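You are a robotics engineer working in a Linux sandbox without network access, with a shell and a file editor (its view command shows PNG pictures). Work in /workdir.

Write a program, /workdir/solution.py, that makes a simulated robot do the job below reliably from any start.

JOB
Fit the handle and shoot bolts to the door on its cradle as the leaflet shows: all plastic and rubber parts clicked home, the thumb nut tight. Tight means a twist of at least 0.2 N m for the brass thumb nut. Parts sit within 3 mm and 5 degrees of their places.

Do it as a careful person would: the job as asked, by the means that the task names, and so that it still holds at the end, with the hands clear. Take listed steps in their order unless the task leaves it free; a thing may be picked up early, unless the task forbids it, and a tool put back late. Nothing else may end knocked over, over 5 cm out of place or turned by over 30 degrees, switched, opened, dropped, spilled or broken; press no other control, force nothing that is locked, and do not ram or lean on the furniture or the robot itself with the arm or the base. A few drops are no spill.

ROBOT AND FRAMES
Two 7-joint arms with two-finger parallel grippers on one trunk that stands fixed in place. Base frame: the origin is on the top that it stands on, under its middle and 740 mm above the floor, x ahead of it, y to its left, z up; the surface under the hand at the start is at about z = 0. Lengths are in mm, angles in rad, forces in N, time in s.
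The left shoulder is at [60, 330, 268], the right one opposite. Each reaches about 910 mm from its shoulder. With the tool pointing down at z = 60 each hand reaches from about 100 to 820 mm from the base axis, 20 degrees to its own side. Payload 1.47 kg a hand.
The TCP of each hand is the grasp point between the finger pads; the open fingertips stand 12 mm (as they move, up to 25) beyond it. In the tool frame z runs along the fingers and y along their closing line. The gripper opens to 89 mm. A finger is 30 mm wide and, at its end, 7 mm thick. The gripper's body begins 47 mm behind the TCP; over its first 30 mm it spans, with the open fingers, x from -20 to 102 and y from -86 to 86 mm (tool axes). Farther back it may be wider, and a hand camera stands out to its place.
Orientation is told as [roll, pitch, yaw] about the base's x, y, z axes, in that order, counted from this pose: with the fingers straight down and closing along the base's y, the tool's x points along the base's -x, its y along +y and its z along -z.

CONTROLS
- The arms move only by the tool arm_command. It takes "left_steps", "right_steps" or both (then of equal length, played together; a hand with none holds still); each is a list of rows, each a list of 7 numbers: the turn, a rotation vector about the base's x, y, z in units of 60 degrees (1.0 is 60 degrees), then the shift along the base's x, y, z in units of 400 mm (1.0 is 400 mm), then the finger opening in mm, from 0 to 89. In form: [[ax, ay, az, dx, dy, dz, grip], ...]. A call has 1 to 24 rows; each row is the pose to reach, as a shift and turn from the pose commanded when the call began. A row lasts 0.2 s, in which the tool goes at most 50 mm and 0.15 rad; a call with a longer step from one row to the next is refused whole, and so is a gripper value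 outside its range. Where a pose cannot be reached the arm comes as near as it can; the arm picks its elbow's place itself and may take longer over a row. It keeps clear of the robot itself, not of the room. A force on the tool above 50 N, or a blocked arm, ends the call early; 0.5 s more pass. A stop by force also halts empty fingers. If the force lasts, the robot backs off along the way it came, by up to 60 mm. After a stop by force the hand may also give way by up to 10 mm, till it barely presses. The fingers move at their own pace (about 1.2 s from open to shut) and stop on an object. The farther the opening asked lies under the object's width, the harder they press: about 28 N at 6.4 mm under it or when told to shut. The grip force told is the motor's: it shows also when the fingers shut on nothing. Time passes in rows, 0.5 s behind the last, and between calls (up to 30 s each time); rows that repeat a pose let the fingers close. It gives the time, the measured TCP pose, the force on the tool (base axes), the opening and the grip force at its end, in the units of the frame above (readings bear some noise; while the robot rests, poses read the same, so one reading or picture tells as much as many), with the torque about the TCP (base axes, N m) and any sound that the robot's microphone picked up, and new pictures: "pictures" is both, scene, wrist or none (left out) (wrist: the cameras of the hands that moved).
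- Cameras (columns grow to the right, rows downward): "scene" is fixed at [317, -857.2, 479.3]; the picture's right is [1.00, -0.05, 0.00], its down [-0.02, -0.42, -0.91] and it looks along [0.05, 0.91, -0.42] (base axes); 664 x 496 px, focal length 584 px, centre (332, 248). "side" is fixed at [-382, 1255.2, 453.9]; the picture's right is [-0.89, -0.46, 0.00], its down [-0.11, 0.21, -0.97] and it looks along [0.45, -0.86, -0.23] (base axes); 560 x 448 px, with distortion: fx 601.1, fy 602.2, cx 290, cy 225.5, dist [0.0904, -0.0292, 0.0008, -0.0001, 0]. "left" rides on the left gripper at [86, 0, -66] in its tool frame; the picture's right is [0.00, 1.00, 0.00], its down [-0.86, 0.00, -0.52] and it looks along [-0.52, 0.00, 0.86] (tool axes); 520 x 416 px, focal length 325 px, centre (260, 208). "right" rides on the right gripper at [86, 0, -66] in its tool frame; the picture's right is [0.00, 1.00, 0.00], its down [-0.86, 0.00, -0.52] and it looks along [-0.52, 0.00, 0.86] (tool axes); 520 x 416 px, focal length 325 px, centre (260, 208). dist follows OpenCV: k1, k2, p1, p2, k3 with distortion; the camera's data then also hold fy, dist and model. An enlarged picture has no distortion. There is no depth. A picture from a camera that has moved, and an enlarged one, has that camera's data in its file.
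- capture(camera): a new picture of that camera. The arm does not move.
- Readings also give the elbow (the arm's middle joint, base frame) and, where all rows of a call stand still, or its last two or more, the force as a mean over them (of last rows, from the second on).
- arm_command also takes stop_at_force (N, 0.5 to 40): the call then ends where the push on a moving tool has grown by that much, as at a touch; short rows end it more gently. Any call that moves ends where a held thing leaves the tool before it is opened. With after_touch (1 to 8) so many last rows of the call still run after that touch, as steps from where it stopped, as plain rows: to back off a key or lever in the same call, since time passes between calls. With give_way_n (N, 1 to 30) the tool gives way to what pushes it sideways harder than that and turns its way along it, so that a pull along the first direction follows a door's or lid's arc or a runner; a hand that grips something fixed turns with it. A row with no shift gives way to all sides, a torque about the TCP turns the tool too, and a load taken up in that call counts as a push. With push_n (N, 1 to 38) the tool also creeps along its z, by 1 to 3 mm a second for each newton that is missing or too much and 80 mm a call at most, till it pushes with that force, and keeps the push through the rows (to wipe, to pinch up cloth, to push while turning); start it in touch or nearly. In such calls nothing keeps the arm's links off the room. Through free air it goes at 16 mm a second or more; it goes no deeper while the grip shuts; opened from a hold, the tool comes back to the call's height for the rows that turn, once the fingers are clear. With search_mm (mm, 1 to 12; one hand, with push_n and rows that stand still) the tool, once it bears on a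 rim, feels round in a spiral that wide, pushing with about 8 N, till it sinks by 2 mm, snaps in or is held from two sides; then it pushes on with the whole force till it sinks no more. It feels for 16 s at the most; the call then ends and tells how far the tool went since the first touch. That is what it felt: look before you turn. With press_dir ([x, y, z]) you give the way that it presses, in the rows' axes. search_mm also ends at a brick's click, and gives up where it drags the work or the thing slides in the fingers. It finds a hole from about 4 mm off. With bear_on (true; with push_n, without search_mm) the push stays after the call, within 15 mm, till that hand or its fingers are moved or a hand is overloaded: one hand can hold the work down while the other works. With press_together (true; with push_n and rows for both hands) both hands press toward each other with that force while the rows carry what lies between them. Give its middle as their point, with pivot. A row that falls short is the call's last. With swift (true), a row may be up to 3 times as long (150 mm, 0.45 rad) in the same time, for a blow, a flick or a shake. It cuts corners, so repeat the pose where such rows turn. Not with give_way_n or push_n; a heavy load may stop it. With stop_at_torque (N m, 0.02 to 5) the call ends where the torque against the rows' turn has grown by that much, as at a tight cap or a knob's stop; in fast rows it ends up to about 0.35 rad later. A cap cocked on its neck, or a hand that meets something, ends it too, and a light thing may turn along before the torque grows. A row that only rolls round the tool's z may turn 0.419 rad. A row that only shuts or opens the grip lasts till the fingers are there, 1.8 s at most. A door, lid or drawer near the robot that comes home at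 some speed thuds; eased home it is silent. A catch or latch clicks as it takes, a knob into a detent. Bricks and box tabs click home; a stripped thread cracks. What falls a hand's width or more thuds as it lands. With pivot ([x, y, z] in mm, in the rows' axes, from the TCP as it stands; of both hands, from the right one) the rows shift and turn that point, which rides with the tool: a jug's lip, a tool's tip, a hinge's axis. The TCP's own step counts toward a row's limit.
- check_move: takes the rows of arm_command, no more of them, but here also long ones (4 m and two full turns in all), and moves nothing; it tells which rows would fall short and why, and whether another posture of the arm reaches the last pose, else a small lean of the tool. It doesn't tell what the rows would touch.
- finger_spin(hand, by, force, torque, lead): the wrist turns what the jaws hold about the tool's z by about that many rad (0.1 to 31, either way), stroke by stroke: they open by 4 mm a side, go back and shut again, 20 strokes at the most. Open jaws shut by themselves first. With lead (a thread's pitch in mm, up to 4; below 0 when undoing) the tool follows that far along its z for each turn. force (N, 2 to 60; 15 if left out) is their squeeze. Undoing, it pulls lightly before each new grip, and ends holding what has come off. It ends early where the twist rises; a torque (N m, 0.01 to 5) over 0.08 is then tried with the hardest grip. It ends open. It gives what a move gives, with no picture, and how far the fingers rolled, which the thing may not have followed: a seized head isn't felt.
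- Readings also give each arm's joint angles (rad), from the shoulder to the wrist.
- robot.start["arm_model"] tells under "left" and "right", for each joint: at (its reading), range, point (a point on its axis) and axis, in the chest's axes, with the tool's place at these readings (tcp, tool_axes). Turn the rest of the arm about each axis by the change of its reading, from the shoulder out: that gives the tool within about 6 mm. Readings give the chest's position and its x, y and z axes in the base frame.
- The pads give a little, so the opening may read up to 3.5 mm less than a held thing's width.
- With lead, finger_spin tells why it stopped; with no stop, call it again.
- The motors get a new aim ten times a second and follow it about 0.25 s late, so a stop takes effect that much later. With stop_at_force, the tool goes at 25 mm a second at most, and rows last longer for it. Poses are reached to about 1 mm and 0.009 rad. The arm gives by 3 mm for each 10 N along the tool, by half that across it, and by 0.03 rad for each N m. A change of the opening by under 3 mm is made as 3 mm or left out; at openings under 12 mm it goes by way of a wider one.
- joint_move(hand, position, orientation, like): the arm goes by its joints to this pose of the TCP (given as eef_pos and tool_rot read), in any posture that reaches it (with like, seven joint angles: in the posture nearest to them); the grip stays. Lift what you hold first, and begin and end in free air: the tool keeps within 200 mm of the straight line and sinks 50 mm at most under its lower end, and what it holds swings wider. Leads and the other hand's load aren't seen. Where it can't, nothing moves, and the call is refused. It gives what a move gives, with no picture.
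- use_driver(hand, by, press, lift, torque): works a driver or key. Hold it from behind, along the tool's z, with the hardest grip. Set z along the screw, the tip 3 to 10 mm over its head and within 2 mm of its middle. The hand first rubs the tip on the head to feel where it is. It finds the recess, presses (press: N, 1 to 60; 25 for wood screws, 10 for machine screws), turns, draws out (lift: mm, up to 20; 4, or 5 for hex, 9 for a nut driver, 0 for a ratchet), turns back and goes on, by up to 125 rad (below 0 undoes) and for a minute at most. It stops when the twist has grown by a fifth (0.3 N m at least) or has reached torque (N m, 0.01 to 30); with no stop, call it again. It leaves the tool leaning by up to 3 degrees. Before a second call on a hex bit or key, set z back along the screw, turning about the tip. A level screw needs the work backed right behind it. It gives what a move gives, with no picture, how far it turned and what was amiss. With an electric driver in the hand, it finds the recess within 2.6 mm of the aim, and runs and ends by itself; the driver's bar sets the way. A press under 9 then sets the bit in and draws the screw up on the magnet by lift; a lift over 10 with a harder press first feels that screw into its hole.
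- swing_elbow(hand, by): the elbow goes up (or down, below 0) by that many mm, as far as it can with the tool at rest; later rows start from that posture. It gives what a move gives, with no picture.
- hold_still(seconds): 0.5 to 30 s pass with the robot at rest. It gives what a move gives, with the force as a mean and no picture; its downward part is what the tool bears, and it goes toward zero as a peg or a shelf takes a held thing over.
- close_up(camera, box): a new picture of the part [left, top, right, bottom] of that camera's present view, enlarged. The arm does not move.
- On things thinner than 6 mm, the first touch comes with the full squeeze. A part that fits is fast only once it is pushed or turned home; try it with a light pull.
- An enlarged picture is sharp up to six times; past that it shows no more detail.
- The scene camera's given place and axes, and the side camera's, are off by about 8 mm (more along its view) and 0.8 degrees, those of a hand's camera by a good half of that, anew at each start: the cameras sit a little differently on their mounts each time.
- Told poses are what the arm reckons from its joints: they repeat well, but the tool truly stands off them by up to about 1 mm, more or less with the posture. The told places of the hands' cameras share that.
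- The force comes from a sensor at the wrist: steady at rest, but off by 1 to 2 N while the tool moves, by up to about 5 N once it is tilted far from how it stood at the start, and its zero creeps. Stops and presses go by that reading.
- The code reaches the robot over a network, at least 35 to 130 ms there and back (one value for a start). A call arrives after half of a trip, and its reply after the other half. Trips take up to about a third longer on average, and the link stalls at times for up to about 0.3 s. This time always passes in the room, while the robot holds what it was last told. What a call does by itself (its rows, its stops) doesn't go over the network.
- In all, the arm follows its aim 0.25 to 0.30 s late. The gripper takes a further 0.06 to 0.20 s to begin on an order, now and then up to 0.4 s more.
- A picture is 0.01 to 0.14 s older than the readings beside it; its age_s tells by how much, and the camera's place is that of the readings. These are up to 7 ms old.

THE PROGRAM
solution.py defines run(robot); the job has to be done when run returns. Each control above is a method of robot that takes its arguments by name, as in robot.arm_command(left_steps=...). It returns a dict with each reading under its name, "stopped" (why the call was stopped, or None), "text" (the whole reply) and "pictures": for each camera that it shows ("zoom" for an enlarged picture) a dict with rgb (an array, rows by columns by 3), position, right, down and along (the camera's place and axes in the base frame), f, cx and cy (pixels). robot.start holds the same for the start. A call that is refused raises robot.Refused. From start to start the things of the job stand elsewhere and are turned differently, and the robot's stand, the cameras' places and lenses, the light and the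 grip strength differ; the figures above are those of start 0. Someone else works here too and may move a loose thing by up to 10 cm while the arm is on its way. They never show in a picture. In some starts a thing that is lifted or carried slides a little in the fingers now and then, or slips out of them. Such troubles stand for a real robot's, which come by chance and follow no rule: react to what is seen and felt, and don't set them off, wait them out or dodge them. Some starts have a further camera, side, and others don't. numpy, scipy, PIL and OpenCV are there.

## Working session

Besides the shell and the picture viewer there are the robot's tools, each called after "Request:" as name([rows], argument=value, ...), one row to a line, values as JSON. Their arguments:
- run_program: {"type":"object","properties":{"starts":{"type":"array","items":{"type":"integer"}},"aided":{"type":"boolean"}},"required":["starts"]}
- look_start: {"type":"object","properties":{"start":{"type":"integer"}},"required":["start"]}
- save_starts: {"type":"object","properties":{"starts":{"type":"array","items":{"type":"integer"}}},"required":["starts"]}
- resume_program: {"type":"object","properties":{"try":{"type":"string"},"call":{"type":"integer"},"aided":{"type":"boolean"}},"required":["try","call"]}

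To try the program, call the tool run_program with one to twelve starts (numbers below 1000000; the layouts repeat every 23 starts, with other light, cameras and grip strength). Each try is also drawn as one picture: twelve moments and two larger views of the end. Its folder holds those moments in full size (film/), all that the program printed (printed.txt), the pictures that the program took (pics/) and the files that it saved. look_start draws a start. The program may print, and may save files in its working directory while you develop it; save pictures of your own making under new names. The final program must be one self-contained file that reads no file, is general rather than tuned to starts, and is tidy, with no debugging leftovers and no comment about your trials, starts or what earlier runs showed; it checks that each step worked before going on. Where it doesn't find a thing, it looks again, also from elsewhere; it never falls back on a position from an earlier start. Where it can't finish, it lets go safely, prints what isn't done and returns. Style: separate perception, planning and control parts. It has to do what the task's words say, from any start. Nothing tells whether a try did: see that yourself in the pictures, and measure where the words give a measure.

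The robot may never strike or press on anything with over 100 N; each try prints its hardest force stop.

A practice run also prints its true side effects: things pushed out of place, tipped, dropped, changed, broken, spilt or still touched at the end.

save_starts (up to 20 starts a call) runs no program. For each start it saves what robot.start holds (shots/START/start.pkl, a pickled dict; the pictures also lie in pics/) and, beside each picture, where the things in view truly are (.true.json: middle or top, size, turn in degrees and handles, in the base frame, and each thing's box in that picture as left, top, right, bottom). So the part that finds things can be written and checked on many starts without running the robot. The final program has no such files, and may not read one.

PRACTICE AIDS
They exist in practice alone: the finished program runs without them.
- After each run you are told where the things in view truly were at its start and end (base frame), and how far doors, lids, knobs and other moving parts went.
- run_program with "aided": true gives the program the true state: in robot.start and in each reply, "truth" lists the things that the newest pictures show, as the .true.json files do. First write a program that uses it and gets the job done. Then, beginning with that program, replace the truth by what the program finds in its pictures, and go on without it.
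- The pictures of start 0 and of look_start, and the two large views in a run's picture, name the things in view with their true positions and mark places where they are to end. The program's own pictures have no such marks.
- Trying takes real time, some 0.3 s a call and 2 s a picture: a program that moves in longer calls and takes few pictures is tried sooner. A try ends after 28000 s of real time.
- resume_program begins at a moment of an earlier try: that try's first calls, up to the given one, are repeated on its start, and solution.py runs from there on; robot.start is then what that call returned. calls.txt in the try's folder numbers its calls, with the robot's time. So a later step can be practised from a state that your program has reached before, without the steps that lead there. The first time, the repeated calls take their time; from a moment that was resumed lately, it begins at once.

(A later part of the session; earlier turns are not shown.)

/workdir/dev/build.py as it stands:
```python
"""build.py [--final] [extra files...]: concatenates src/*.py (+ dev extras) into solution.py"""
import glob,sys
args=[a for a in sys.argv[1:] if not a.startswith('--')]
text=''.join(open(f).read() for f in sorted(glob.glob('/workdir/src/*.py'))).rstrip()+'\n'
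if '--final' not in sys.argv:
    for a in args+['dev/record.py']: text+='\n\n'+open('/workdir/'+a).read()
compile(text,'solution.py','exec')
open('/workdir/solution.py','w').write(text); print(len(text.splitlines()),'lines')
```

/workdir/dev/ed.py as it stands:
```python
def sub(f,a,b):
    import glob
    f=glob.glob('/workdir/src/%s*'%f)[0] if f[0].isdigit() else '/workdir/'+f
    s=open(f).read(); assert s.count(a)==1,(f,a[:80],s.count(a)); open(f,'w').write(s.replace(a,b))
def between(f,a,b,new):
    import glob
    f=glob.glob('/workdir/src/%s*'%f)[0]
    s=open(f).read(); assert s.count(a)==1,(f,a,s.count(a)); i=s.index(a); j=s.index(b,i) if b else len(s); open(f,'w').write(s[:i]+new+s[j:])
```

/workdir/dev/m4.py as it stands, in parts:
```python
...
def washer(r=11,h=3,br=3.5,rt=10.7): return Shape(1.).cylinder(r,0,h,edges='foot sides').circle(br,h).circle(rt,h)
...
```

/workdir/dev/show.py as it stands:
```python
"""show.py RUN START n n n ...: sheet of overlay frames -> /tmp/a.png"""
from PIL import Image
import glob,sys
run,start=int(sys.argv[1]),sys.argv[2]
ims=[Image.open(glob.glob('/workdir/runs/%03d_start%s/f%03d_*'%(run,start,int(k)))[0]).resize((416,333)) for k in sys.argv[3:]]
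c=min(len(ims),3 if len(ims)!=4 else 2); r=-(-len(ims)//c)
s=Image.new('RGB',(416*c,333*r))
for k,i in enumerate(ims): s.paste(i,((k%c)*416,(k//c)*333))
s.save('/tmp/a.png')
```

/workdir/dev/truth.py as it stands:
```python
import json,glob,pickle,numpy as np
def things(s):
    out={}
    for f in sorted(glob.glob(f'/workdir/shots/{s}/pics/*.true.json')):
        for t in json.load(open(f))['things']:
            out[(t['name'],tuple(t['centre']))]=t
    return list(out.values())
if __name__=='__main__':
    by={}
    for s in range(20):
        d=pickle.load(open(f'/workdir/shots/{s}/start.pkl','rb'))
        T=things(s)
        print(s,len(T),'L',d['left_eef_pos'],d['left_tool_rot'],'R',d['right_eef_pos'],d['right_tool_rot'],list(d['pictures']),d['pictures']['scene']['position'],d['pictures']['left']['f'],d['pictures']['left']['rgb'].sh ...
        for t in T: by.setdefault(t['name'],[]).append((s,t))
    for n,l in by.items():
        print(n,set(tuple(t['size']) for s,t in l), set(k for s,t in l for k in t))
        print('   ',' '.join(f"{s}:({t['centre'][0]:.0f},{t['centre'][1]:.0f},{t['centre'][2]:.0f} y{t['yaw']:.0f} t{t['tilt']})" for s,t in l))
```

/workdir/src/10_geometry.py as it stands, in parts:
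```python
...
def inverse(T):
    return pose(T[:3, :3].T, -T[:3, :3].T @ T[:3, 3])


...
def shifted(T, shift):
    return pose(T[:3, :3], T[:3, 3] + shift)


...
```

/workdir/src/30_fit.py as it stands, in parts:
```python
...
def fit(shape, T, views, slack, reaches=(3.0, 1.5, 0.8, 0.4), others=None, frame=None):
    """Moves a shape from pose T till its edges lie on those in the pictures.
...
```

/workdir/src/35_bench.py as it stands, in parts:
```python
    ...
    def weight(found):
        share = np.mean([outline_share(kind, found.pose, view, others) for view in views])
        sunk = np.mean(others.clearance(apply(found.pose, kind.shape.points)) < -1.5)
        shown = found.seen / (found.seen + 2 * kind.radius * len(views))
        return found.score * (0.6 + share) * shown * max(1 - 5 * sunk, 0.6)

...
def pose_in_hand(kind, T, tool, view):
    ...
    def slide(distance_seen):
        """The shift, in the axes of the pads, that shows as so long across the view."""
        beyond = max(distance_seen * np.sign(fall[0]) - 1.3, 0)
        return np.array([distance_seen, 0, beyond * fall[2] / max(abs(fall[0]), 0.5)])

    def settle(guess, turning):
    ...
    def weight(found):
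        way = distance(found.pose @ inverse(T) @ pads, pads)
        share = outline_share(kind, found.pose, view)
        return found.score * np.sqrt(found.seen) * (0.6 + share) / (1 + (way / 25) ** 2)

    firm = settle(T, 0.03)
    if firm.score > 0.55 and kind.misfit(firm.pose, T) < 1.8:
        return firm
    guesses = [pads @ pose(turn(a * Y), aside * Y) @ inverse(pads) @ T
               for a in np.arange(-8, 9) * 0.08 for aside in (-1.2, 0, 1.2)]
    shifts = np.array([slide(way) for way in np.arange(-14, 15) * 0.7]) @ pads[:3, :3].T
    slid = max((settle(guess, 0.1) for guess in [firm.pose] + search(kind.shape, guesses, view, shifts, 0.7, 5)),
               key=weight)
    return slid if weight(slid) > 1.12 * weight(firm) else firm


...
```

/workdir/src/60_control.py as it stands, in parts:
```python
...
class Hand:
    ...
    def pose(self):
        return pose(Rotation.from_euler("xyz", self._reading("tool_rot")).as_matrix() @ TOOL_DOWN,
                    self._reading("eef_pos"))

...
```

```bash
cd /workdir/dev && cat > /tmp/e.py <<'EOF'
from ed import *
between('35','    def settle(guess, turning):','    def weight(found):\n        way','''    def settle(guess, turning):
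        found = fit(kind.shape, guess, [view], (0.015, turning, 0.015, 1.5, 1, 1.2), (2.5, 1.2, 0.5),
                    frame=pose(pads[:3, :3], (guess @ inverse(T) @ pads)[:3, 3]))
        shift = (inverse(pads) @ found.pose @ inverse(T) @ pads)[:3, 3]
        return found._replace(pose=shifted(found.pose, (slide(shift[0])[2] - shift[2]) * ray))

''')
EOF
PYTHONPATH=. python /tmp/e.py && cd .. && python dev/inhand.py 20:0 20:1 21:0 25:0 27:1 27:4 2>&1 | cut -c1-120 | awk '{print $1,$2,$3,$6,$7,$8,$9,$10,$11,$12,$13,$14,$15,$16,$17,$18,$19}' | sed 's/ old//; s/new mis//; s/ mis / /' | cut -c1-90
```

```text
20:0                
handle f032 s0.65 |  0.9 s0.59 d [ 0.5 -0.6 0.2] tilt 0.2 0.0s
shoot bolt f065 1.8 s0.72 |  1.3 s0.71 d [ 0. 0. -0.6] tilt 0.5
clip f078 s0.79 |  1.0 s0.59 d [ 0.6 -0.6 0.4] tilt 0.1 0.0s
clip f086 s0.67 |  1.8 s0.62 d [-0.9 -1.2 0.8] tilt 0.8 0.1s 
20:1                
handle f026 s0.39 |  2.4 s0.44 d [ 1. 1.9 -0.7] tilt 0.2 0.1s
bush f040 s0.42 |  2.7 s0.67 d [ 0.9 -1.9 1.6] tilt 0.3 0.1s
bush f045 s0.67 |  1.4 s0.67 d [ 1.2 -0.5 0.5] tilt 0.3 0.0s
shoot bolt f063 3.1 s0.78 |  1.7 s0.76 d [0.8 0.2 0.5] tilt 0.5 0.0s
clip f076 s0.91 |  1.3 s0.91 d [0.8 0. 0.8] tilt 0.7 0.0s 
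bolt guide f085 3.5 s0.59 |  2.8 s0.59 d [0.7 0.8 2.5] tilt 0.2 0.1s
bolt guide f103 2.0 s0.77 |  1.6 s0.78 d [0.6 0.5 1.4] tilt 0.1 0.0s
21:0                
handle f033 s0.63 |  1.8 s0.63 d [ 1.2 -1.1 0.3] tilt 0.6 0.1s
shoot bolt f080 3.2 s0.74 |  1.0 s0.71 d [-0.4 0.4 0.3] tilt 0.4 0.0s
shoot bolt f090 4.8 s0.77 |  1.6 s0.67 d [-0.9 0.2 0.6] tilt 0.6 0.0s
bolt guide f176 2.3 s0.75 |  2.2 s0.75 d [-0.1 -0.8 1.8] tilt 1.5 0.1s
bolt guide f193 1.6 s0.64 |  1.0 s0.62 d [-0.3 -0.3 0.6] tilt 0.8 0.0s
washer f203 s0.72 |  1.6 s0.68 d [ 0.7 -1.2 0.7] tilt 0.2 0.0s
thumb nut f210 1.5 s0.72 |  1.3 s0.71 d [-0.9 -0.7 0.6] tilt 0.4 0.0s
buffer f226 s0.71 |  0.8 s0.69 d [-0.7 0.2 0.2] tilt 0.3 0.0s 
buffer f231 s0.64 |  0.4 s0.63 d [-0.2 0.1 -0.2] tilt 0.3 0.0s 
25:0                
shoot bolt f107 6.2 s0.63 |  1.0 s0.48 d [-0.2 0.1 0.5] tilt 0.5 0.1s
shoot bolt f117 6.3 s0.68 |  6.2 s0.58 d [-0.9 -1.3 3.4] tilt 2.8 0.1s
clip f137 s0.77 |  1.7 s0.78 d [-0.6 -1.6 0.1] tilt 0.3 0.0s 
clip f143 s0.71 |  1.4 s0.69 d [-0.8 -1.1 0.5] tilt 0.1 0.0s 
washer f226 s0.68 |  0.9 s0.63 d [ 0.2 -0.8 0.2] tilt 0.6 0.0s
27:1                
handle f056 s0.52 |  2.4 s0.52 d [ 1.4 1.8 -0.5] tilt 0.6 0.1s
shoot bolt f101 2.0 s0.79 |  1.5 s0.78 d [ 0.7 0.1 -0.1] tilt 0.1
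bolt guide f129 3.0 s0.78 |  2.7 s0.76 d [1.2 0.7 2.1] tilt 1.0 0.1s
bolt guide f141 3.3 s0.64 |  2.4 s0.71 d [0.6 0.5 2.2] tilt 0.3 0.1s
bolt guide f162 4.8 s0.79 |  3.4 s0.72 d [ 0.9 1. -2.4] tilt 5.2
bolt guide f172 2.1 s0.80 |  1.6 s0.78 d [ 0.6 -0.4 1.2] tilt 0.6
buffer f192 s0.72 |  2.1 s0.70 d [ 0.5 -0.9 1.8] tilt 0.1 0.1s
buffer f212 s0.66 |  0.8 s0.50 d [-0.3 0.1 -0.7] tilt 0.5 0.1s 
27:4                
shoot bolt f100 5.9 s0.73 |  1.5 s0.70 d [-0.1 -0.4 -0.4] tilt 0.5 0.0s
bolt guide f136 3.0 s0.83 |  2.4 s0.85 d [-0.4 1.7 -0.7] tilt 2.0 0.1s
buffer f215 s0.76 |  0.8 s0.58 d [ 0.2 -0.1 0.7] tilt 0.5 0.0s
buffer f220 s0.65 |  0.8 s0.56 d [-0.1 0.5 0.5] tilt 0.1 0.0s 
buffer f229 s0.59 |  0.6 s0.50 d [0.3 0.4 0.2] tilt 0.6 0.1s 
buffer f235 s0.71 |  1.2 s0.58 d [0.3 0.5 1. ] tilt 0.4 0.0s
buffer f244 s0.62 |  0.4 s0.53 d [-0. 0.3 -0.1] tilt 0.7 0.1s 
buffer f250 s0.61 |  1.8 s0.60 d [0.4 1.4 1. ] tilt 0.3 0.1s
buffer f258 s0.68 |  1.1 s0.57 d [-0.1 0.6 0.8] tilt 0.2 0.0s 
buffer f270 s0.66 |  1.3 s0.58 d [-0.6 0.8 0.7] tilt 0.6 0.1s 
buffer f285 s0.61 |  2.4 s0.63 d [-1.8 1.5 0.3] tilt 0.4 0.1s 
buffer f289 s0.62 |  0.5 s0.51 d [0.4 0.1 0.3] tilt 0.6 0.1s 
buffer f295 s0.59 |  1.2 s0.62 d [0.4 0.6 1. ] tilt 0.1 0.0s
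buffer f303 s0.58 |  1.8 s0.51 d [ 0.1 1.2 -0.4] tilt 4.0 0.1s
buffer f308 s0.52 |  1.7 s0.52 d [0.5 1.5 0.1] tilt 3.2 0.1s 
buffer f314 s0.75 |  1.8 s0.71 d [0.1 1.6 0.4] tilt 1.0 0.0s 
buffer f319 s0.61 |  0.3 s0.56 d [-0.1 0.3 -0.1] tilt 0.3 0.0s 
```

```bash
cd /workdir && sed -i 's/weight(slid) > 1.12 \* weight(firm)/weight(slid) > 1.2 * weight(firm)/' src/35_bench.py
python dev/build.py dev/trace.py && cd dev && timeout 280 python -u sim.py 1000 10 2>&1 | tail -25 | cut -c1-160
```

```text
2601 lines
START 10
  NO PLAN bolt guide [ 246. -587.   10.] 180.0 shove ('right', array([ 282., -595.,   36.]), 13, array([-90.,   0.,   0.])) 1.7s
```

Request:
run_program(starts=[2,6,7,10])

```text
start 2: the program ran to its end; ended at 1206 s after 722 calls; force stops 0; side effects: none; picture: runs/028_start2/film.png
truly, at the start (base frame, mm): door handle middle [543.0, 363.0, 43.0], turned -163.0 degrees; loft door panel middle [444.0, 34.0, 13.0], turned -91.0 degrees; bolt crank middle [129.0, 45.0, 8.0], turned -171.0 degrees; shoot bolt middle [283.0, 308.0, 19.0], turned -1.0 degrees; shoot bolt middle [282.0, 262.0, 19.0], turned -1.0 degrees; spindle washer middle [432.0, -238.0, 23.0], turned -93.0 degrees; spindle bush middle [508.0, -320.0, 7.0], turned -103.0 degrees; push-on clip middle [172.0, -275.0, 6.0], turned -169.0 degrees; door buffer middle [577.0, -259.0, 8.0], turned 154.0 degrees; push-on clip middle [326.0, -457.0, 6.0], turned -100.0 degrees; door buffer middle [154.0, -100.0, 8.0], turned -167.0 degrees; bolt guide middle [101.0, -63.0, 7.0], turned 167.0 degrees; bolt guide middle [426.0, -459.0, 7.0], turned 70.0 degrees; bolt guide middle [104.0, -144.0, 7.0], turned 97.0 degrees; bolt guide middle [179.0, -5.0, 7.0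], turned -12.0 degrees; brass thumb nut middle [502.0, -258.0, 7.0], turned 110.0 degrees
truly, at the end (base frame, mm): door handle middle [260.0, -6.0, 55.0], turned -90.0 degrees; loft door panel middle [278.0, 26.0, 65.0], turned -90.0 degrees; bolt crank middle [260.0, 26.0, 74.0], turned 90.0 degrees; shoot bolt middle [240.0, 120.0, 72.0], turned 90.0 degrees; shoot bolt middle [280.0, -69.0, 72.0], turned -90.0 degrees; spindle washer middle [260.0, 26.0, 83.0], turned -33.0 degrees; spindle bush middle [260.0, 26.0, 59.0], turned -146.0 degrees; push-on clip middle [280.0, 26.0, 80.0], turned 161.0 degrees; door buffer middle [320.0, 176.0, 69.0], turned -164.0 degrees; push-on clip middle [240.0, 26.0, 80.0], turned 38.0 degrees; door buffer middle [321.0, -124.0, 69.0], turned 163.0 degrees; bolt guide middle [280.0, -44.0, 73.0], turned 90.0 degrees; bolt guide middle [240.0, 96.0, 73.0], turned -90.0 degrees; bolt guide middle [239.0, 166.0, 73.0], turned -89.0 degrees; bolt guide middle [280.0, -114.0, 73.0], turned 90.0 degrees; brass thumb nut middle [260.0, 25.0, 91.0], turned 14.0 degrees

END calls 722 sim 1205.9 real 1316 cpu 120

start 6: the program ran to its end; ended at 247 s after 162 calls; force stops 0; side effects: none; picture: runs/028_start6/film.png
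truly, at the start (base frame, mm): door handle middle [486.0, 272.0, 43.0], turned 116.0 degrees; loft door panel middle [449.0, 23.0, 13.0], turned -89.0 degrees; bolt crank middle [124.0, 235.0, 8.0], turned 40.0 degrees; shoot bolt middle [315.0, 317.0, 19.0], turned -4.0 degrees; shoot bolt middle [311.0, 272.0, 19.0], turned -4.0 degrees; spindle washer middle [393.0, -234.0, 23.0], turned -91.0 degrees; spindle bush middle [176.0, 51.0, 7.0], turned -125.0 degrees; push-on clip middle [237.0, 50.0, 18.0], turned -94.0 degrees; door buffer middle [491.0, -195.0, 8.0], turned -67.0 degrees; push-on clip middle [582.0, -336.0, 6.0], turned 1.0 degrees; door buffer middle [117.0, -173.0, 8.0], turned 110.0 degrees; bolt guide middle [364.0, -456.0, 7.0], turned 118.0 degrees; bolt guide middle [514.0, -341.0, 7.0], turned 56.0 degrees; bolt guide middle [175.0, -91.0, 10.0], turned 163.0 degrees; bolt guide middle [224.0, -452.0, 7.0], turned -160.0 degrees; brass thumb nut middle [279.0, -233.0, 21.0], turned 134.0 degrees
truly, at the end (base frame, mm): door handle middle [260.0, -13.0, 60.0], turned -90.0 degrees; loft door panel middle [280.0, 24.0, 77.0], turned -89.0 degrees; bolt crank middle [124.0, 235.0, 8.0], turned 40.0 degrees; shoot bolt middle [315.0, 317.0, 19.0], turned -4.0 degrees; shoot bolt middle [311.0, 272.0, 19.0], turned -4.0 degrees; spindle washer middle [393.0, -234.0, 23.0], turned -91.0 degrees; spindle bush middle [176.0, 51.0, 7.0], turned -125.0 degrees; push-on clip middle [111.0, 125.0, 6.0], turned -93.0 degrees; door buffer middle [491.0, -195.0, 8.0], turned -67.0 degrees; push-on clip middle [582.0, -336.0, 6.0], turned 1.0 degrees; door buffer middle [117.0, -173.0, 8.0], turned 110.0 degrees; bolt guide middle [364.0, -456.0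, 7.0], turned 118.0 degrees; bolt guide middle [514.0, -341.0, 7.0], turned 56.0 degrees; bolt guide middle [175.0, -91.0, 10.0], turned 163.0 degrees; bolt guide middle [224.0, -452.0, 7.0], turned -160.0 degrees; brass thumb nut middle [279.0, -233.0, 21.0], turned 134.0 degrees

END calls 162 sim 246.6 real 253 cpu 38

start 7: the program ran to its end; ended at 1419 s after 778 calls; force stops 0; side effects: none; picture: runs/028_start7/film.png
truly, at the start (base frame, mm): door handle middle [503.0, 552.0, 43.0], turned 94.0 degrees; loft door panel middle [444.0, 142.0, 13.0], turned -89.0 degrees; bolt crank middle [608.0, 405.0, 8.0], turned -130.0 degrees; shoot bolt middle [333.0, 446.0, 19.0], turned 17.0 degrees; shoot bolt middle [347.0, 402.0, 19.0], turned 17.0 degrees; spindle washer middle [410.0, -136.0, 23.0], turned -90.0 degrees; spindle bush middle [266.0, -297.0, 7.0], turned 130.0 degrees; push-on clip middle [195.0, -297.0, 6.0], turned -156.0 degrees; door buffer middle [243.0, -362.0, 8.0], turned -139.0 degrees; push-on clip middle [478.0, -141.0, 6.0], turned 36.0 degrees; door buffer middle [244.0, -88.0, 12.0], turned 90.0 degrees; bolt guide middle [521.0, -193.0, 7.0], turned 112.0 degrees; bolt guide middle [411.0, -318.0, 7.0], turned -63.0 degrees; bolt guide middle [357.0, -119.0, 17.0], turned -13.0 degrees; bolt guide middle [100.0, -213.0, 7.0], turned -169.0 degrees; brass thumb nut middle [309.0, -246.0, 21.0], turned -122.0 degrees
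truly, at the end (base frame, mm): door handle middle [260.0, 94.0, 55.0], turned -90.0 degrees; loft door panel middle [279.0, 126.0, 65.0], turned -90.0 degrees; bolt crank middle [260.0, 126.0, 74.0], turned -90.0 degrees; shoot bolt middle [240.0, 221.0, 72.0], turned 90.0 degrees; shoot bolt middle [280.0, 31.0, 72.0], turned -90.0 degrees; spindle washer middle [260.0, 125.0, 83.0], turned -134.0 degrees; spindle bush middle [260.0, 126.0, 59.0], turned 106.0 degrees; push-on clip middle [280.0, 126.0, 80.0], turned -156.0 degrees; door buffer middle [321.0, -24.0, 69.0], turned 16.0 degrees; push-on clip middle [240.0, 126.0, 80.0], turned 102.0 degrees; door buffer middle [320.0, 276.0, 69.0], turned 45.0 degrees; bolt guide middle [239.0, 266.0, 73.0], turned 90.0 degrees; bolt guide middle [240.0, 196.0, 73.0], turned -90.0 degrees; bolt guide middle [280.0, 56.0, 73.0], turned -90.0 degrees; bolt guide middle [280.0, -14.0, 73.0], turned -90.0 degrees; brass thumb nut middle [260.0, 125.0, 91.0], turned -123.0 degrees

END calls 778 sim 1419.3 real 1546 cpu 181

start 10: the program ran to its end; ended at 1204 s after 701 calls; force stops 0; side effects: none; picture: runs/028_start10/film.png
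truly, at the start (base frame, mm): door handle middle [522.0, 44.0, 43.0], turned 85.0 degrees; loft door panel middle [455.0, -334.0, 13.0], turned -89.0 degrees; bolt crank middle [86.0, -60.0, 8.0], turned 0.0 degrees; shoot bolt middle [325.0, -28.0, 19.0], turned 1.0 degrees; shoot bolt middle [326.0, -74.0, 19.0], turned 1.0 degrees; spindle washer middle [410.0, -636.0, 23.0], turned -90.0 degrees; spindle bush middle [303.0, -877.0, 7.0], turned -67.0 degrees; push-on clip middle [170.0, -545.0, 6.0], turned 90.0 degrees; door buffer middle [491.0, -739.0, 8.0], turned 30.0 degrees; push-on clip middle [464.0, -558.0, 6.0], turned 161.0 degrees; door buffer middle [63.0, -727.0, 8.0], turned 142.0 degrees; bolt guide middle [589.0, -652.0, 7.0], turned -156.0 degrees; bolt guide middle [246.0, -587.0, 10.0], turned 82.0 degrees; bolt guide middle [129.0, -811.0, 7.0], turned 143.0 degrees; bolt guide middle [72.0, -490.0, 7.0], turned -134.0 degrees; brass thumb nut middle [92.0, -665.0, 7.0], turned 151.0 degrees
truly, at the end (base frame, mm): door handle middle [260.0, -406.0, 55.0], turned -90.0 degrees; loft door panel middle [279.0, -375.0, 65.0], turned -90.0 degrees; bolt crank middle [260.0, -375.0, 74.0], turned -89.0 degrees; shoot bolt middle [241.0, -281.0, 72.0], turned 90.0 degrees; shoot bolt middle [280.0, -469.0, 72.0], turned -90.0 degrees; spindle washer middle [261.0, -375.0, 83.0], turned -90.0 degrees; spindle bush middle [260.0, -375.0, 60.0], turned 46.0 degrees; door buffer middle [321.0, -225.0, 69.0], turned -174.0 degrees; push-on clip middle [280.0, -374.0, 80.0], turned -121.0 degrees; door buffer middle [322.0, -525.0, 69.0], turned 172.0 degrees; bolt guide middle [281.0, -515.0, 73.0], turned -89.0 degrees; bolt guide middle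 [280.0, -445.0, 73.0], turned 90.0 degrees; bolt guide middle [240.0, -305.0, 73.0], turned -90.0 degrees; bolt guide middle [240.0, -235.0, 73.0], turned -90.0 degrees; brass thumb nut middle [260.0, -375.0, 91.0], turned 163.0 degrees; board of door fittings middle [319.0, -687.0, 14.0], turned -91.0 degrees

END calls 701 sim 1203.8 real 1390 cpu 112
```

```bash
cd /workdir && python dev/v.py 28 6 60 260 1 | cut -c1-230 | head -70
```

```text
  > find_door Fit([446.0 25.4 4.5 y1.3 t0.6] s0.61 n745) f023
  > find_door Fit([443.5 26.0 3.7 y1.3 t0.4] s0.61 n590) f024
  > find_door Fit([447.6 22.2 0.7 y0.6 t0.3] s0.49 n712) f025
  > fit Fit([445.5 24.7 0.0 y1.3 t0.0] s0.65 n735) f026
  > fit Fit([445.2 24.5 0.3 y1.3 t0.0] s0.61 n746) f027
  > fit Fit([445.6 24.8 0.2 y1.3 t0.1] s0.57 n581) f028
  > fit Fit([445.4 24.2 -0.3 y1.3 t0.0] s0.52 n727) f029
  > fit Fit([445.5 24.6 0.0 y1.4 t0.0] s0.66 n735) f030
  > fit Fit([445.2 24.5 0.3 y1.4 t0.0] s0.61 n747) f031
  > fit Fit([445.6 24.8 0.1 y1.4 t0.1] s0.57 n583) f032
  > fit Fit([445.3 24.2 -0.2 y1.4 t0.0] s0.52 n725) f033
  > fit Fit([445.5 24.6 0.0 y1.4 t0.0] s0.66 n735) f034
  > fit Fit([445.2 24.5 0.3 y1.4 t0.0] s0.61 n747) f035
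  > fit Fit([445.5 24.7 0.0 y1.4 t0.1] s0.57 n584) f036
  > fit Fit([445.3 24.1 -0.2 y1.5 t0.0] s0.53 n724) f037
  > fit Fit([445.4 24.6 0.1 y1.5 t0.0] s0.66 n735) f038
  > fit Fit([445.2 24.5 0.2 y1.5 t0.0] s0.61 n747) f039
  > fit Fit([445.5 24.6 -0.0 y1.4 t0.1] s0.57 n584) f040
  > fit Fit([445.3 24.1 -0.2 y1.5 t0.0] s0.53 n724) f041
69   mount [ 0.14  0.07 -0.14] [0.54 0.34 4.4 ] [445.4 24.5 0.0 y1.5 t0.0] spread 0.34
69   < calibrate [445.4 24.5 0.0 y1.5 t0.0] 1.7s
  > best_fit Fit([273.2 24.0 0.0 y0.1 t0.0] s0.51 n2860) f042 f043
  > best_fit Fit([545.6 29.4 0.1 y-0.0 t0.0] s0.73 n252) f044 f045
  > best_fit Fit([449.9 656.9 0.0 y-7.6 t0.0] s0.13 n64) f046 f047
  > best_fit Fit([312.6 577.6 -0.1 y0.0 t0.0] s0.84 n224) f048 f049
  > best_fit Fit([300.6 -287.4 0.0 y-0.8 t0.0] s0.58 n911) f050 f051
  > best_fit Fit([311.2 296.1 0.1 y-4.3 t0.0] s0.51 n520) f052 f053
  scan 14.8s: bolt 0.67 [310,273,19] t0; bolt 0.71 [314,319,19] t0; crank 0.67 [121,234,8] t0; guide 0.67 [223,-453,7] t90; guide 0.66 [363,-456,7] t90; guide 0.37 [172,-92,10] t180; guide 0.44 [512,-329,10] t0; clip 0.82 [580,-33
75 done: look at the bench
75 == clear_cradle
  scan 1.8s: bolt 0.67 [310,273,19] t0; bolt 0.71 [314,319,19] t0; crank 0.67 [121,234,8] t0; guide 0.67 [223,-453,7] t90; guide 0.66 [363,-456,7] t90; guide 0.44 [512,-329,10] t0; clip 0.82 [580,-336,6] t0; clip 0.77 [234,49,18] 
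97 == inspect clip@[234.3 49.3 12.0 y-0.0 t0.1]
  > pose_from_one Fit([237.8 50.5 12.0 y-0.0 t0.2] s0.87 n152) f054 share (1.00) misfit 3.7
  < journey (2.12 Grip(l [230.2 52.5 41.4 y165.0 t170.0] w14/30 room1.8 hold[0.0, 12.3, 4.1]) Grip(l [106.4 133.6 30.4 y135.0 t170.0] w14/23 room2.9 hold[-0.0, 12.3, 4.1] -> [112.0 128.0 1.0 y45.0 t0.0])) 1.5s
  > fit Fit([238.2 50.4 12.0 y75.0 t0.3] s0.90 n152) f055 share (1.00) misfit 0.4
112 == recover left
113 the fingers did not shut on the clip as they should
113 == inspect clip@[237.8 50.5 12.0 y-0.0 t0.2]
  > pose_from_one Fit([242.3 36.1 18.9 y-1.0 t90.0] s0.25 n113) f056 share (0.00) misfit 21.8
  > pose_from_two Fit([247.8 42.9 24.4 y90.2 t110.1] s0.17 n314) f057 f058 share (0.00 0.00) misfit 21.5
  scan 0.1s: bolt 0.67 [310,273,19] t0; bolt 0.71 [314,319,19] t0; crank 0.67 [121,234,8] t0; guide 0.67 [223,-453,7] t90; guide 0.66 [363,-456,7] t90; guide 0.44 [512,-329,10] t0; clip 0.82 [580,-336,6] t0; ?clip 0.62 [199,-160,1
118   < inspect False 1.2s
118 == inspect clip@[303.9 80.6 12.0 y0.0 t0.1]
  > pose_from_one Fit([303.6 80.6 12.0 y0.0 t0.1] s0.85 n128) f059 share (0.93) misfit 0.3
  < journey (1.81 Grip(l [302.2 86.2 41.1 y-75.0 t169.9] w14/30 room1.5 hold[-0.0, -10.4, 3.8]) Grip(l [110.5 133.7 30.1 y-75.0 t170.0] w14/23 room2.5 hold[-0.0, -10.4, 3.8] -> [112.0 128.0 1.0 y-165.0 t0.0])) 1.3s
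  > fit Fit([303.7 81.2 12.0 y-165.0 t0.2] s0.90 n153) f060 share (0.91) misfit 0.6
  > pose_in_hand Fit([114.3 127.8 25.2 y-164.9 t0.4] s0.62 n102) f061 share (1.00) misfit 1.5
#88 t135.1 arm_c {saf: 3} l 108.2,133.7,29.0 -0.002,-0.163,1.84 F0.2,-0.1,0.2 g13.5/27 STOP 2 (left hand): F
  > fit Fit([111.4 127.5 -0.0 y-164.8 t0.2] s0.91 n153) f062 share (0.90) misfit 0.8
138 == fit_parts handle (B[258.2 24.0 12.0 y-89.9 t0.0])
138 == inspect handle@[499.3 245.4 0.0 y116.9 t0.1]
  > pose_from_one Fit([500.1 244.5 0.0 y116.6 t0.2] s0.65 n375) f063 share (0.83) misfit 1.5
  < journey (0.94 Grip(l [499.9 244.5 78.5 y116.6 t179.8] w8/24 room53.0 hold[0.0, 0.0, 53.0]) Grip(l [258.2 24.0 91.0 y-89.9 t180.0] w8/17 room44.0 hold[0.0, 0.0, 53.0] -> [258.2 24.0 12.5 y-89.9 t0.0])) 0.4s
  > fit Fit([500.8 243.5 0.0 y116.1 t0.2] s0.72 n341) f064 share (1.00) misfit 1.5
  > pose_in_hand Fit([259.4 25.7 48.2 y-89.6 t0.7] s0.67 n235) f065 share (0.93) misfit 2.7
  > fit Fit([275.3 23.9 -0.0 y0.5 t0.0] s0.42 n289) f066
  seat shift [ 2.16 -0.17  0.  ]
#106 t161.2 arm_c {saf: 3} l 259.5,23.2,97.9 0.002,0.01,1.569 F-0.3,0.0,-1.4 g8.0/28 STOP 4 (left hand): F
#107 t162.7 arm_c {'push_n': 6, 'give_way_n': 1.5} l 259.3,24.2,95.8 -0.002,0.016,1.569 F1.1,0.6,0.9 g8.0/28
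#109 t164.5 arm_c {saf: 3} l 259.3,24.7,95.2 -0.002,0.014,1.569 F0.6,0.1,-1.4 g8.0/28 STOP 2 (left hand): F
#110 t181.9 arm_c {'push_n': 8, 'search_mm': 3} l 260.6,19.7,91.3 0.002,0.012,1.557 F0.5,1.4,2.9 g8.0/28  {'the left tool went since the first touch': [0.8, -3.5, 0.0]}
  > fit Fit([261.0 24.3 12.0 y-89.4 t0.3] s0.47 n342) f067 share (0.67) misfit 1.5
  > fit Fit([275.3 23.7 -0.0 y0.4 t0.0] s0.44 n304) f068
  seat shift [ 2.12 -0.36  0.  ]
185 done: put the handle into its nest
185 == clear_cradle
  scan 1.7s: bolt 0.67 [310,273,19] t0; bolt 0.71 [314,319,19] t0; crank 0.67 [121,234,8] t0; guide 0.67 [223,-453,7] t90; guide 0.66 [363,-456,7] t90; guide 0.44 [512,-329,10] t0; clip 0.82 [580,-336,6] t0; ?clip 0.62 [199,-160,1
  > find_door Fit([445.3 24.8 1.4 y1.8 t0.3] s0.60 n643) f069
  > best_fit Fit([445.1 24.7 1.3 y1.8 t1.1] s0.62 n644) f070
192 == carry_door [273.2 24.0 52.0 y0.1 t0.0]
```

```bash
cd /workdir && for s in 2 7 10; do echo "--- $s"; python dev/v.py 28 $s 0 9999 0 | grep -v "< journey\|heard': 'snap'}" | cut -c1-170; done
```

```text
--- 2
34   mount [ 0.91  0.5  -0.11] [ 0.08 -2.74 -4.38] [439.5 34.3 0.0 y-0.8 t0.0] spread 0.71
34   < calibrate [439.5 34.3 0.0 y-0.8 t0.0] 1.7s
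68   mount [ 0.42 -0.28  0.19] [-1.79 -0.16  0.22] [439.3 33.6 0.0 y-1.3 t0.0] spread 0.34
68   < calibrate [439.3 33.6 0.0 y-1.3 t0.0] 1.7s
75 done: look at the bench
128 done: put the handle into its nest
176 done: lay the door on the cradle
210 done: click the bush home
239 done: put the crank on the spindle
324 done: put the shoot bolts on their pins
#233 t359.5 arm_c {'push_n': 25, 'give_way_n': 2} r 235.8,25.5,109.1 -0.003,0.019,-2.356 F-1.7,-3.0,25.5 g0.0/22  {'heard': 'snap, pop'}
#256 t393.1 arm_c {'push_n': 8, 'search_mm': 3} r 275.5,24.5,106.4 0.002,-0.438,3.138 F0.1,0.4,1.9 g14.1/28 STOP 4 (right hand): sank {'the right tool went since the firs
406 done: click the clips home
700 done: click the guides home
721   < lower False 0.0s
729 done: put the washer on
#502 t740.4 joint  r 501.8,-256.6,58.8 -0.007,0.002,1.576 F-0.3,0.9,0.4 g0.0/18 stopped (right hand): the held thing left the tool
745 == recover right
746 the fingers don't hold the thumb nut as they should
750   < inspect False 1.9s
759 == recover right
760 the thumb nut is not where it was seen
764   < inspect False 1.5s
782   < inspect False 1.4s
#570 t975.8 finge {'by': 31, 'force': 20, 'torque': 0.27, 'lead': 1} l 259.9,25.1,114.4 -0.005,0.004,1.006 F0.2,0.7,-0.5 g37.6/0 the twist at the wrist rose to the torque
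980   < try_twist 0.29 0.0s
981 the thumb nut resists 0.29 N m, -0.5 mm above its seat
981 done: tighten the thumb nut
  < placement None 0.0s
  < placement Grip(l [303.8 160.2 87.6 y-134.9 t144.1] w16/21 room2.8 hold[1.3, 6.7, 0.3]) 0.2s
  < placement Grip(l [302.3 169.8 92.9 y-165.0 t155.5] w16/25 room5.5 hold[-0.0, 7.8, 3.0]) 0.0s
#676 joint_move REFUSED it found no way there; nothing moved
#690 t1165.6 arm_c {'push_n': 8, 'search_mm': 3} r 302.4,171.8,88.4 0.005,-0.456,0.211 F-1.0,0.9,2.0 g16.0/28 STOP 4 (right hand): sank {'the right tool went since the fi
1200 done: click the buffers home
1206 All steps are done.
--- 7
40   mount [0.64 0.17 0.13] [-5.17  0.93 -0.52] [440.9 143.3 0.0 y0.6 t0.0] spread 0.50
40   < calibrate [440.9 143.3 0.0 y0.6 t0.0] 1.6s
80   mount [ 0.21  0.01 -0.3 ] [-2.39 -2.37 11.42] [438.9 143.2 0.0 y1.0 t0.0] spread 0.59
80   < calibrate [438.9 143.2 0.0 y1.0 t0.0] 2.2s
87 done: look at the bench
#176 t287.0 arm_c  l 504.1,520.3,145.1 0.002,-0.002,0.088 F0.1,-0.2,-0.7 g0.0/23 STOP 2 (left hand): the held thing left the tool
288 == recover left
289 the left hand did not get there: stopped in row 2 (left hand): the held thing left the tool; the commanded pose is now the measured one
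328 done: put the handle into its nest
374 done: lay the door on the cradle
390 == recover right
391 the fingers did not shut on the bush as they should
398   < inspect False 1.8s
443 done: click the bush home
484 done: put the crank on the spindle
603 done: put the shoot bolts on their pins
678 done: click the clips home
952 done: click the guides home
974 done: put the washer on
#640 t1162.5 finge {'by': 31, 'force': 20, 'torque': 0.27, 'lead': 1} l 259.6,126.0,114.8 0.003,0.002,1.732 F0.1,0.5,1.0 g37.5/0 the twist at the wrist rose to the torque
1168   < try_twist 0.29 0.0s
1169 the thumb nut resists 0.29 N m, 0.1 mm above its seat
1169 done: tighten the thumb nut
#699 joint_move REFUSED it found no way there; nothing moved
#709 joint_move REFUSED it found no way there; nothing moved
#731 joint_move REFUSED it found no way there; nothing moved
#745 t1367.9 arm_c {'push_n': 8, 'search_mm': 3} r 306.1,266.2,87.0 0.014,-0.478,0.557 F-0.6,-0.2,0.9 g15.6/28 STOP 4 (right hand): sank {'the right tool went since the f
1410 done: click the buffers home
1419 All steps are done.
--- 10
34   mount [ 0.05 -0.18  0.1 ] [0.14 1.35 2.58] [451.6 -332.4 0.0 y0.8 t0.0] spread 0.46
34   < calibrate [451.6 -332.4 0.0 y0.8 t0.0] 1.5s
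87   mount [ 0.18 -0.22 -0.18] [2.44 1.13 7.56] [450.8 -332.5 0.0 y0.8 t0.0] spread 0.30
87   < calibrate [450.8 -332.5 0.0 y0.8 t0.0] 1.9s
87 done: look at the bench
170 done: put the handle into its nest
181 == make_room washer@[334.2 -384.1 8.4 y102.0 t45.8] ()
188 == make_room washer@[334.6 -391.6 3.8 y88.0 t52.9] ()
188   < shove None 0.4s
188   < shove False 0.5s
188 no way was found to take the washer
195   < inspect False 1.1s
243 done: lay the door on the cradle
279 done: click the bush home
308 done: put the crank on the spindle
378 done: put the shoot bolts on their pins
387 == recover right
388 the clip is not where it was seen
485   < lower False 0.1s
  < placement None 0.0s
  < placement None 0.0s
  < placement Grip(r [436.5 -374.9 32.5 y75.0 t161.8] w14/23 room4.0 hold[0.2, 9.2, 3.1]) 0.2s
525 done: click the clips home
#343 joint_move REFUSED it found no way there; nothing moved
665 == make_room guide@[246.5 -586.0 12.8 y172.2 t179.9] (B[280.4 -443.7 70.2 y0.2 t0.0] B[280.6 -513.7 70.2 y0.2 t0.0])
686 == recover right
687 the fingers met something on their way to the guide
  < placement Grip(r [449.1 -524.8 32.1 y-90.0 t159.3] w38/47 room4.3 hold[-1.0, -4.0, -5.1]) 0.0s
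#480 t758.7 arm_c {'push_n': 8, 'search_mm': 3} r 281.3,-464.2,94.1 0.0,-0.457,1.59 F-0.1,-0.1,0.5 g38.0/28 STOP 4 (right hand): sank {'the right tool went since the firs
#505 joint_move REFUSED it found no way there; nothing moved
#517 t813.7 arm_c {'push_n': 8, 'search_mm': 3} r 281.6,-533.0,93.5 0.009,-0.452,1.578 F-0.3,0.1,0.8 g38.0/27 STOP 4 (right hand): sank {'the right tool went since the fi
828 done: click the guides home
835   < inspect False 1.2s
847   < inspect False 1.6s
875 done: put the washer on
#601 t1065.8 finge {'by': 31, 'force': 20, 'torque': 0.27, 'lead': 1} r 260.6,-374.7,113.1 0.01,-0.012,1.518 F-0.1,0.0,-0.3 g37.6/0 the twist at the wrist rose to the tor
1073   < try_twist 0.29 0.0s
1074 the thumb nut resists 0.29 N m, 1.0 mm above its seat
1074 done: tighten the thumb nut
1199 done: click the buffers home
1204 All steps are done.
```

```bash
cd /workdir && python dev/v.py 28 6 192 260 2 | cut -c1-200 | tail -32; python dev/show.py 28 6 55 56 64 65 67 68
```

```text
#126 t199.0 joint  r 494.3,-557.7,207.4 0.012,-0.004,1.14 F-0.1,-0.1,0.3 g0.0/22
#127 t201.8 joint  r 451.8,-154.1,92.0 0.005,-0.021,-3.112 F-0.1,0.0,-0.2 g0.0/22
#128 t203.1 arm_c  l 439.9,203.7,90.8 0.003,-0.021,-3.111 F0.0,-0.1,0.1 g17.5/0 r 451.8,-154.3,91.9 0.005,-0.023,-3.113 F-0.1,-0.1,0.0 g18.0/0
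  > fit Fit([445.0 24.9 1.2 y1.6 t1.1] s0.54 n264) f071
  > fit Fit([444.0 22.8 1.2 y1.7 t1.1] s0.63 n282) f072
#131 t206.7 arm_c {saf: 6} l 440.7,204.6,30.8 0.003,-0.021,-3.111 F0.2,0.1,0.0 g17.5/0 r 450.0,-156.5,32.3 -0.002,-0.017,-3.105 F0.3,0.2,0.1 g18.0/0
#132 t208.1 arm_c  l 439.9,202.9,30.4 0.004,-0.021,-3.115 F-2.0,-2.6,3.1 g2.0/25 r 450.0,-155.2,32.2 0.0,-0.014,-3.114 F-0.1,2.6,0.7 g2.0/24
#133 t208.9 arm_c  l 439.3,203.1,41.1 0.005,-0.023,-3.116 F-0.9,-3.5,-2.0 g2.0/24 r 449.2,-155.1,43.2 0.0,-0.014,-3.114 F0.4,3.6,-2.8 g2.0/25
#134 t210.6 arm_c  l 439.2,202.7,141.0 0.003,-0.019,-3.112 F-1.0,-3.2,-2.1 g2.0/25 r 450.5,-155.6,143.6 0.002,-0.01,-3.11 F0.7,3.4,-2.9 g2.0/25
#135 t212.9 arm_c  l 274.1,202.6,142.1 -0.002,-0.002,3.138 F-1.1,-5.1,-2.8 g2.0/25 r 272.8,-155.8,142.5 -0.002,0.007,3.136 F1.2,5.1,-3.0 g2.0/25
  > fit Fit([272.0 24.4 110.1 y-0.1 t0.4] s0.56 n338) f073 f074
#138 t214.0 arm_c  l 274.5,202.3,143.2 0.002,-0.009,3.142 F-1.0,-5.8,-2.3 g2.0/25 r 274.8,-156.3,144.7 -0.003,0.0,3.141 F1.3,6.1,-2.6 g2.0/25
#139 t217.2 arm_c {saf: 8} l 274.7,202.5,97.4 0.005,-0.009,3.14 F-0.7,-1.1,0.1 g2.0/25 r 275.0,-156.1,99.9 0.0,-0.004,3.14 F0.4,1.0,-0.4 g2.0/25 STOP 13 (left hand): F
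#140 t218.3 arm_c {saf: 8} l 275.6,202.3,97.2 0.007,-0.012,3.137 F-0.7,-1.1,0.3 g2.0/24 r 274.9,-156.2,100.1 0.004,-0.008,3.136 F-0.3,0.3,0.2 g2.0/25 STOP 2 (right hand): F
#141 t219.5 arm_c  l 275.2,203.7,97.0 0.003,0.0,-3.138 F0.5,-0.2,0.3 g18.0/0 r 274.2,-157.0,100.4 0.003,-0.002,-3.135 F0.2,0.0,-0.1 g18.0/0
#142 t221.5 arm_c  l 274.8,203.4,167.3 0.003,0.0,-3.138 F0.0,-0.4,0.2 g18.0/0 r 274.6,-156.8,170.1 0.005,-0.003,-3.136 F0.4,-0.1,0.0 g18.0/0
#143 t223.7 joint  r 437.6,-452.6,268.1 -0.033,0.004,3.039 F0.1,0.3,-0.1 g18.0/0
#144 t225.7 joint  r 169.0,-824.5,330.0 -0.002,0.0,2.88 F0.2,0.0,-0.4 g18.0/0
#145 t229.8 joint  l 314.7,23.2,371.0 -0.002,0.553,-0.002 F0.4,-0.2,-0.2 g18.0/0
  > find_door Fit([275.6 14.7 53.2 y0.5 t0.3] s0.22 n645) f075
  > best_fit Fit([275.0 25.4 51.8 y0.4 t0.6] s0.31 n651) f076
#150 t236.1 joint  l 231.5,24.7,370.4 0.002,0.55,3.14 F0.1,0.4,0.4 g18.0/0
  > find_door Fit([279.7 20.2 52.1 y0.6 t0.5] s0.29 n663) f077
  > best_fit Fit([279.7 21.5 51.9 y0.6 t0.7] s0.30 n656) f078
#155 t240.8 joint  l 274.1,66.2,370.7 0.002,0.552,1.571 F0.1,-0.1,0.2 g18.0/0
  > find_door Fit([276.7 24.2 60.9 y0.7 t0.3] s0.35 n493) f079
  > best_fit Fit([276.8 24.6 61.1 y0.6 t0.7] s0.35 n493) f080
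241 the door is lost from sight
#160 t243.8 joint  l 465.0,417.7,371.0 0.058,0.278,2.71 F-0.1,0.2,0.2 g18.0/0
#161 t245.7 joint  l 168.5,825.7,329.5 0.003,-0.004,-2.351 F-0.1,0.1,0.0 g18.0/0
#162 t246.6 arm_c  l 171.1,825.4,330.5 0.0,0.007,-2.363 F-0.1,0.1,0.4 g18.0/0
247 NOT DONE: lay the door on the cradle; click the bush home; put the crank on the spindle; put the shoot bolts on their pins; click the clips home; click the guides home; put the washer on; tighten 
```

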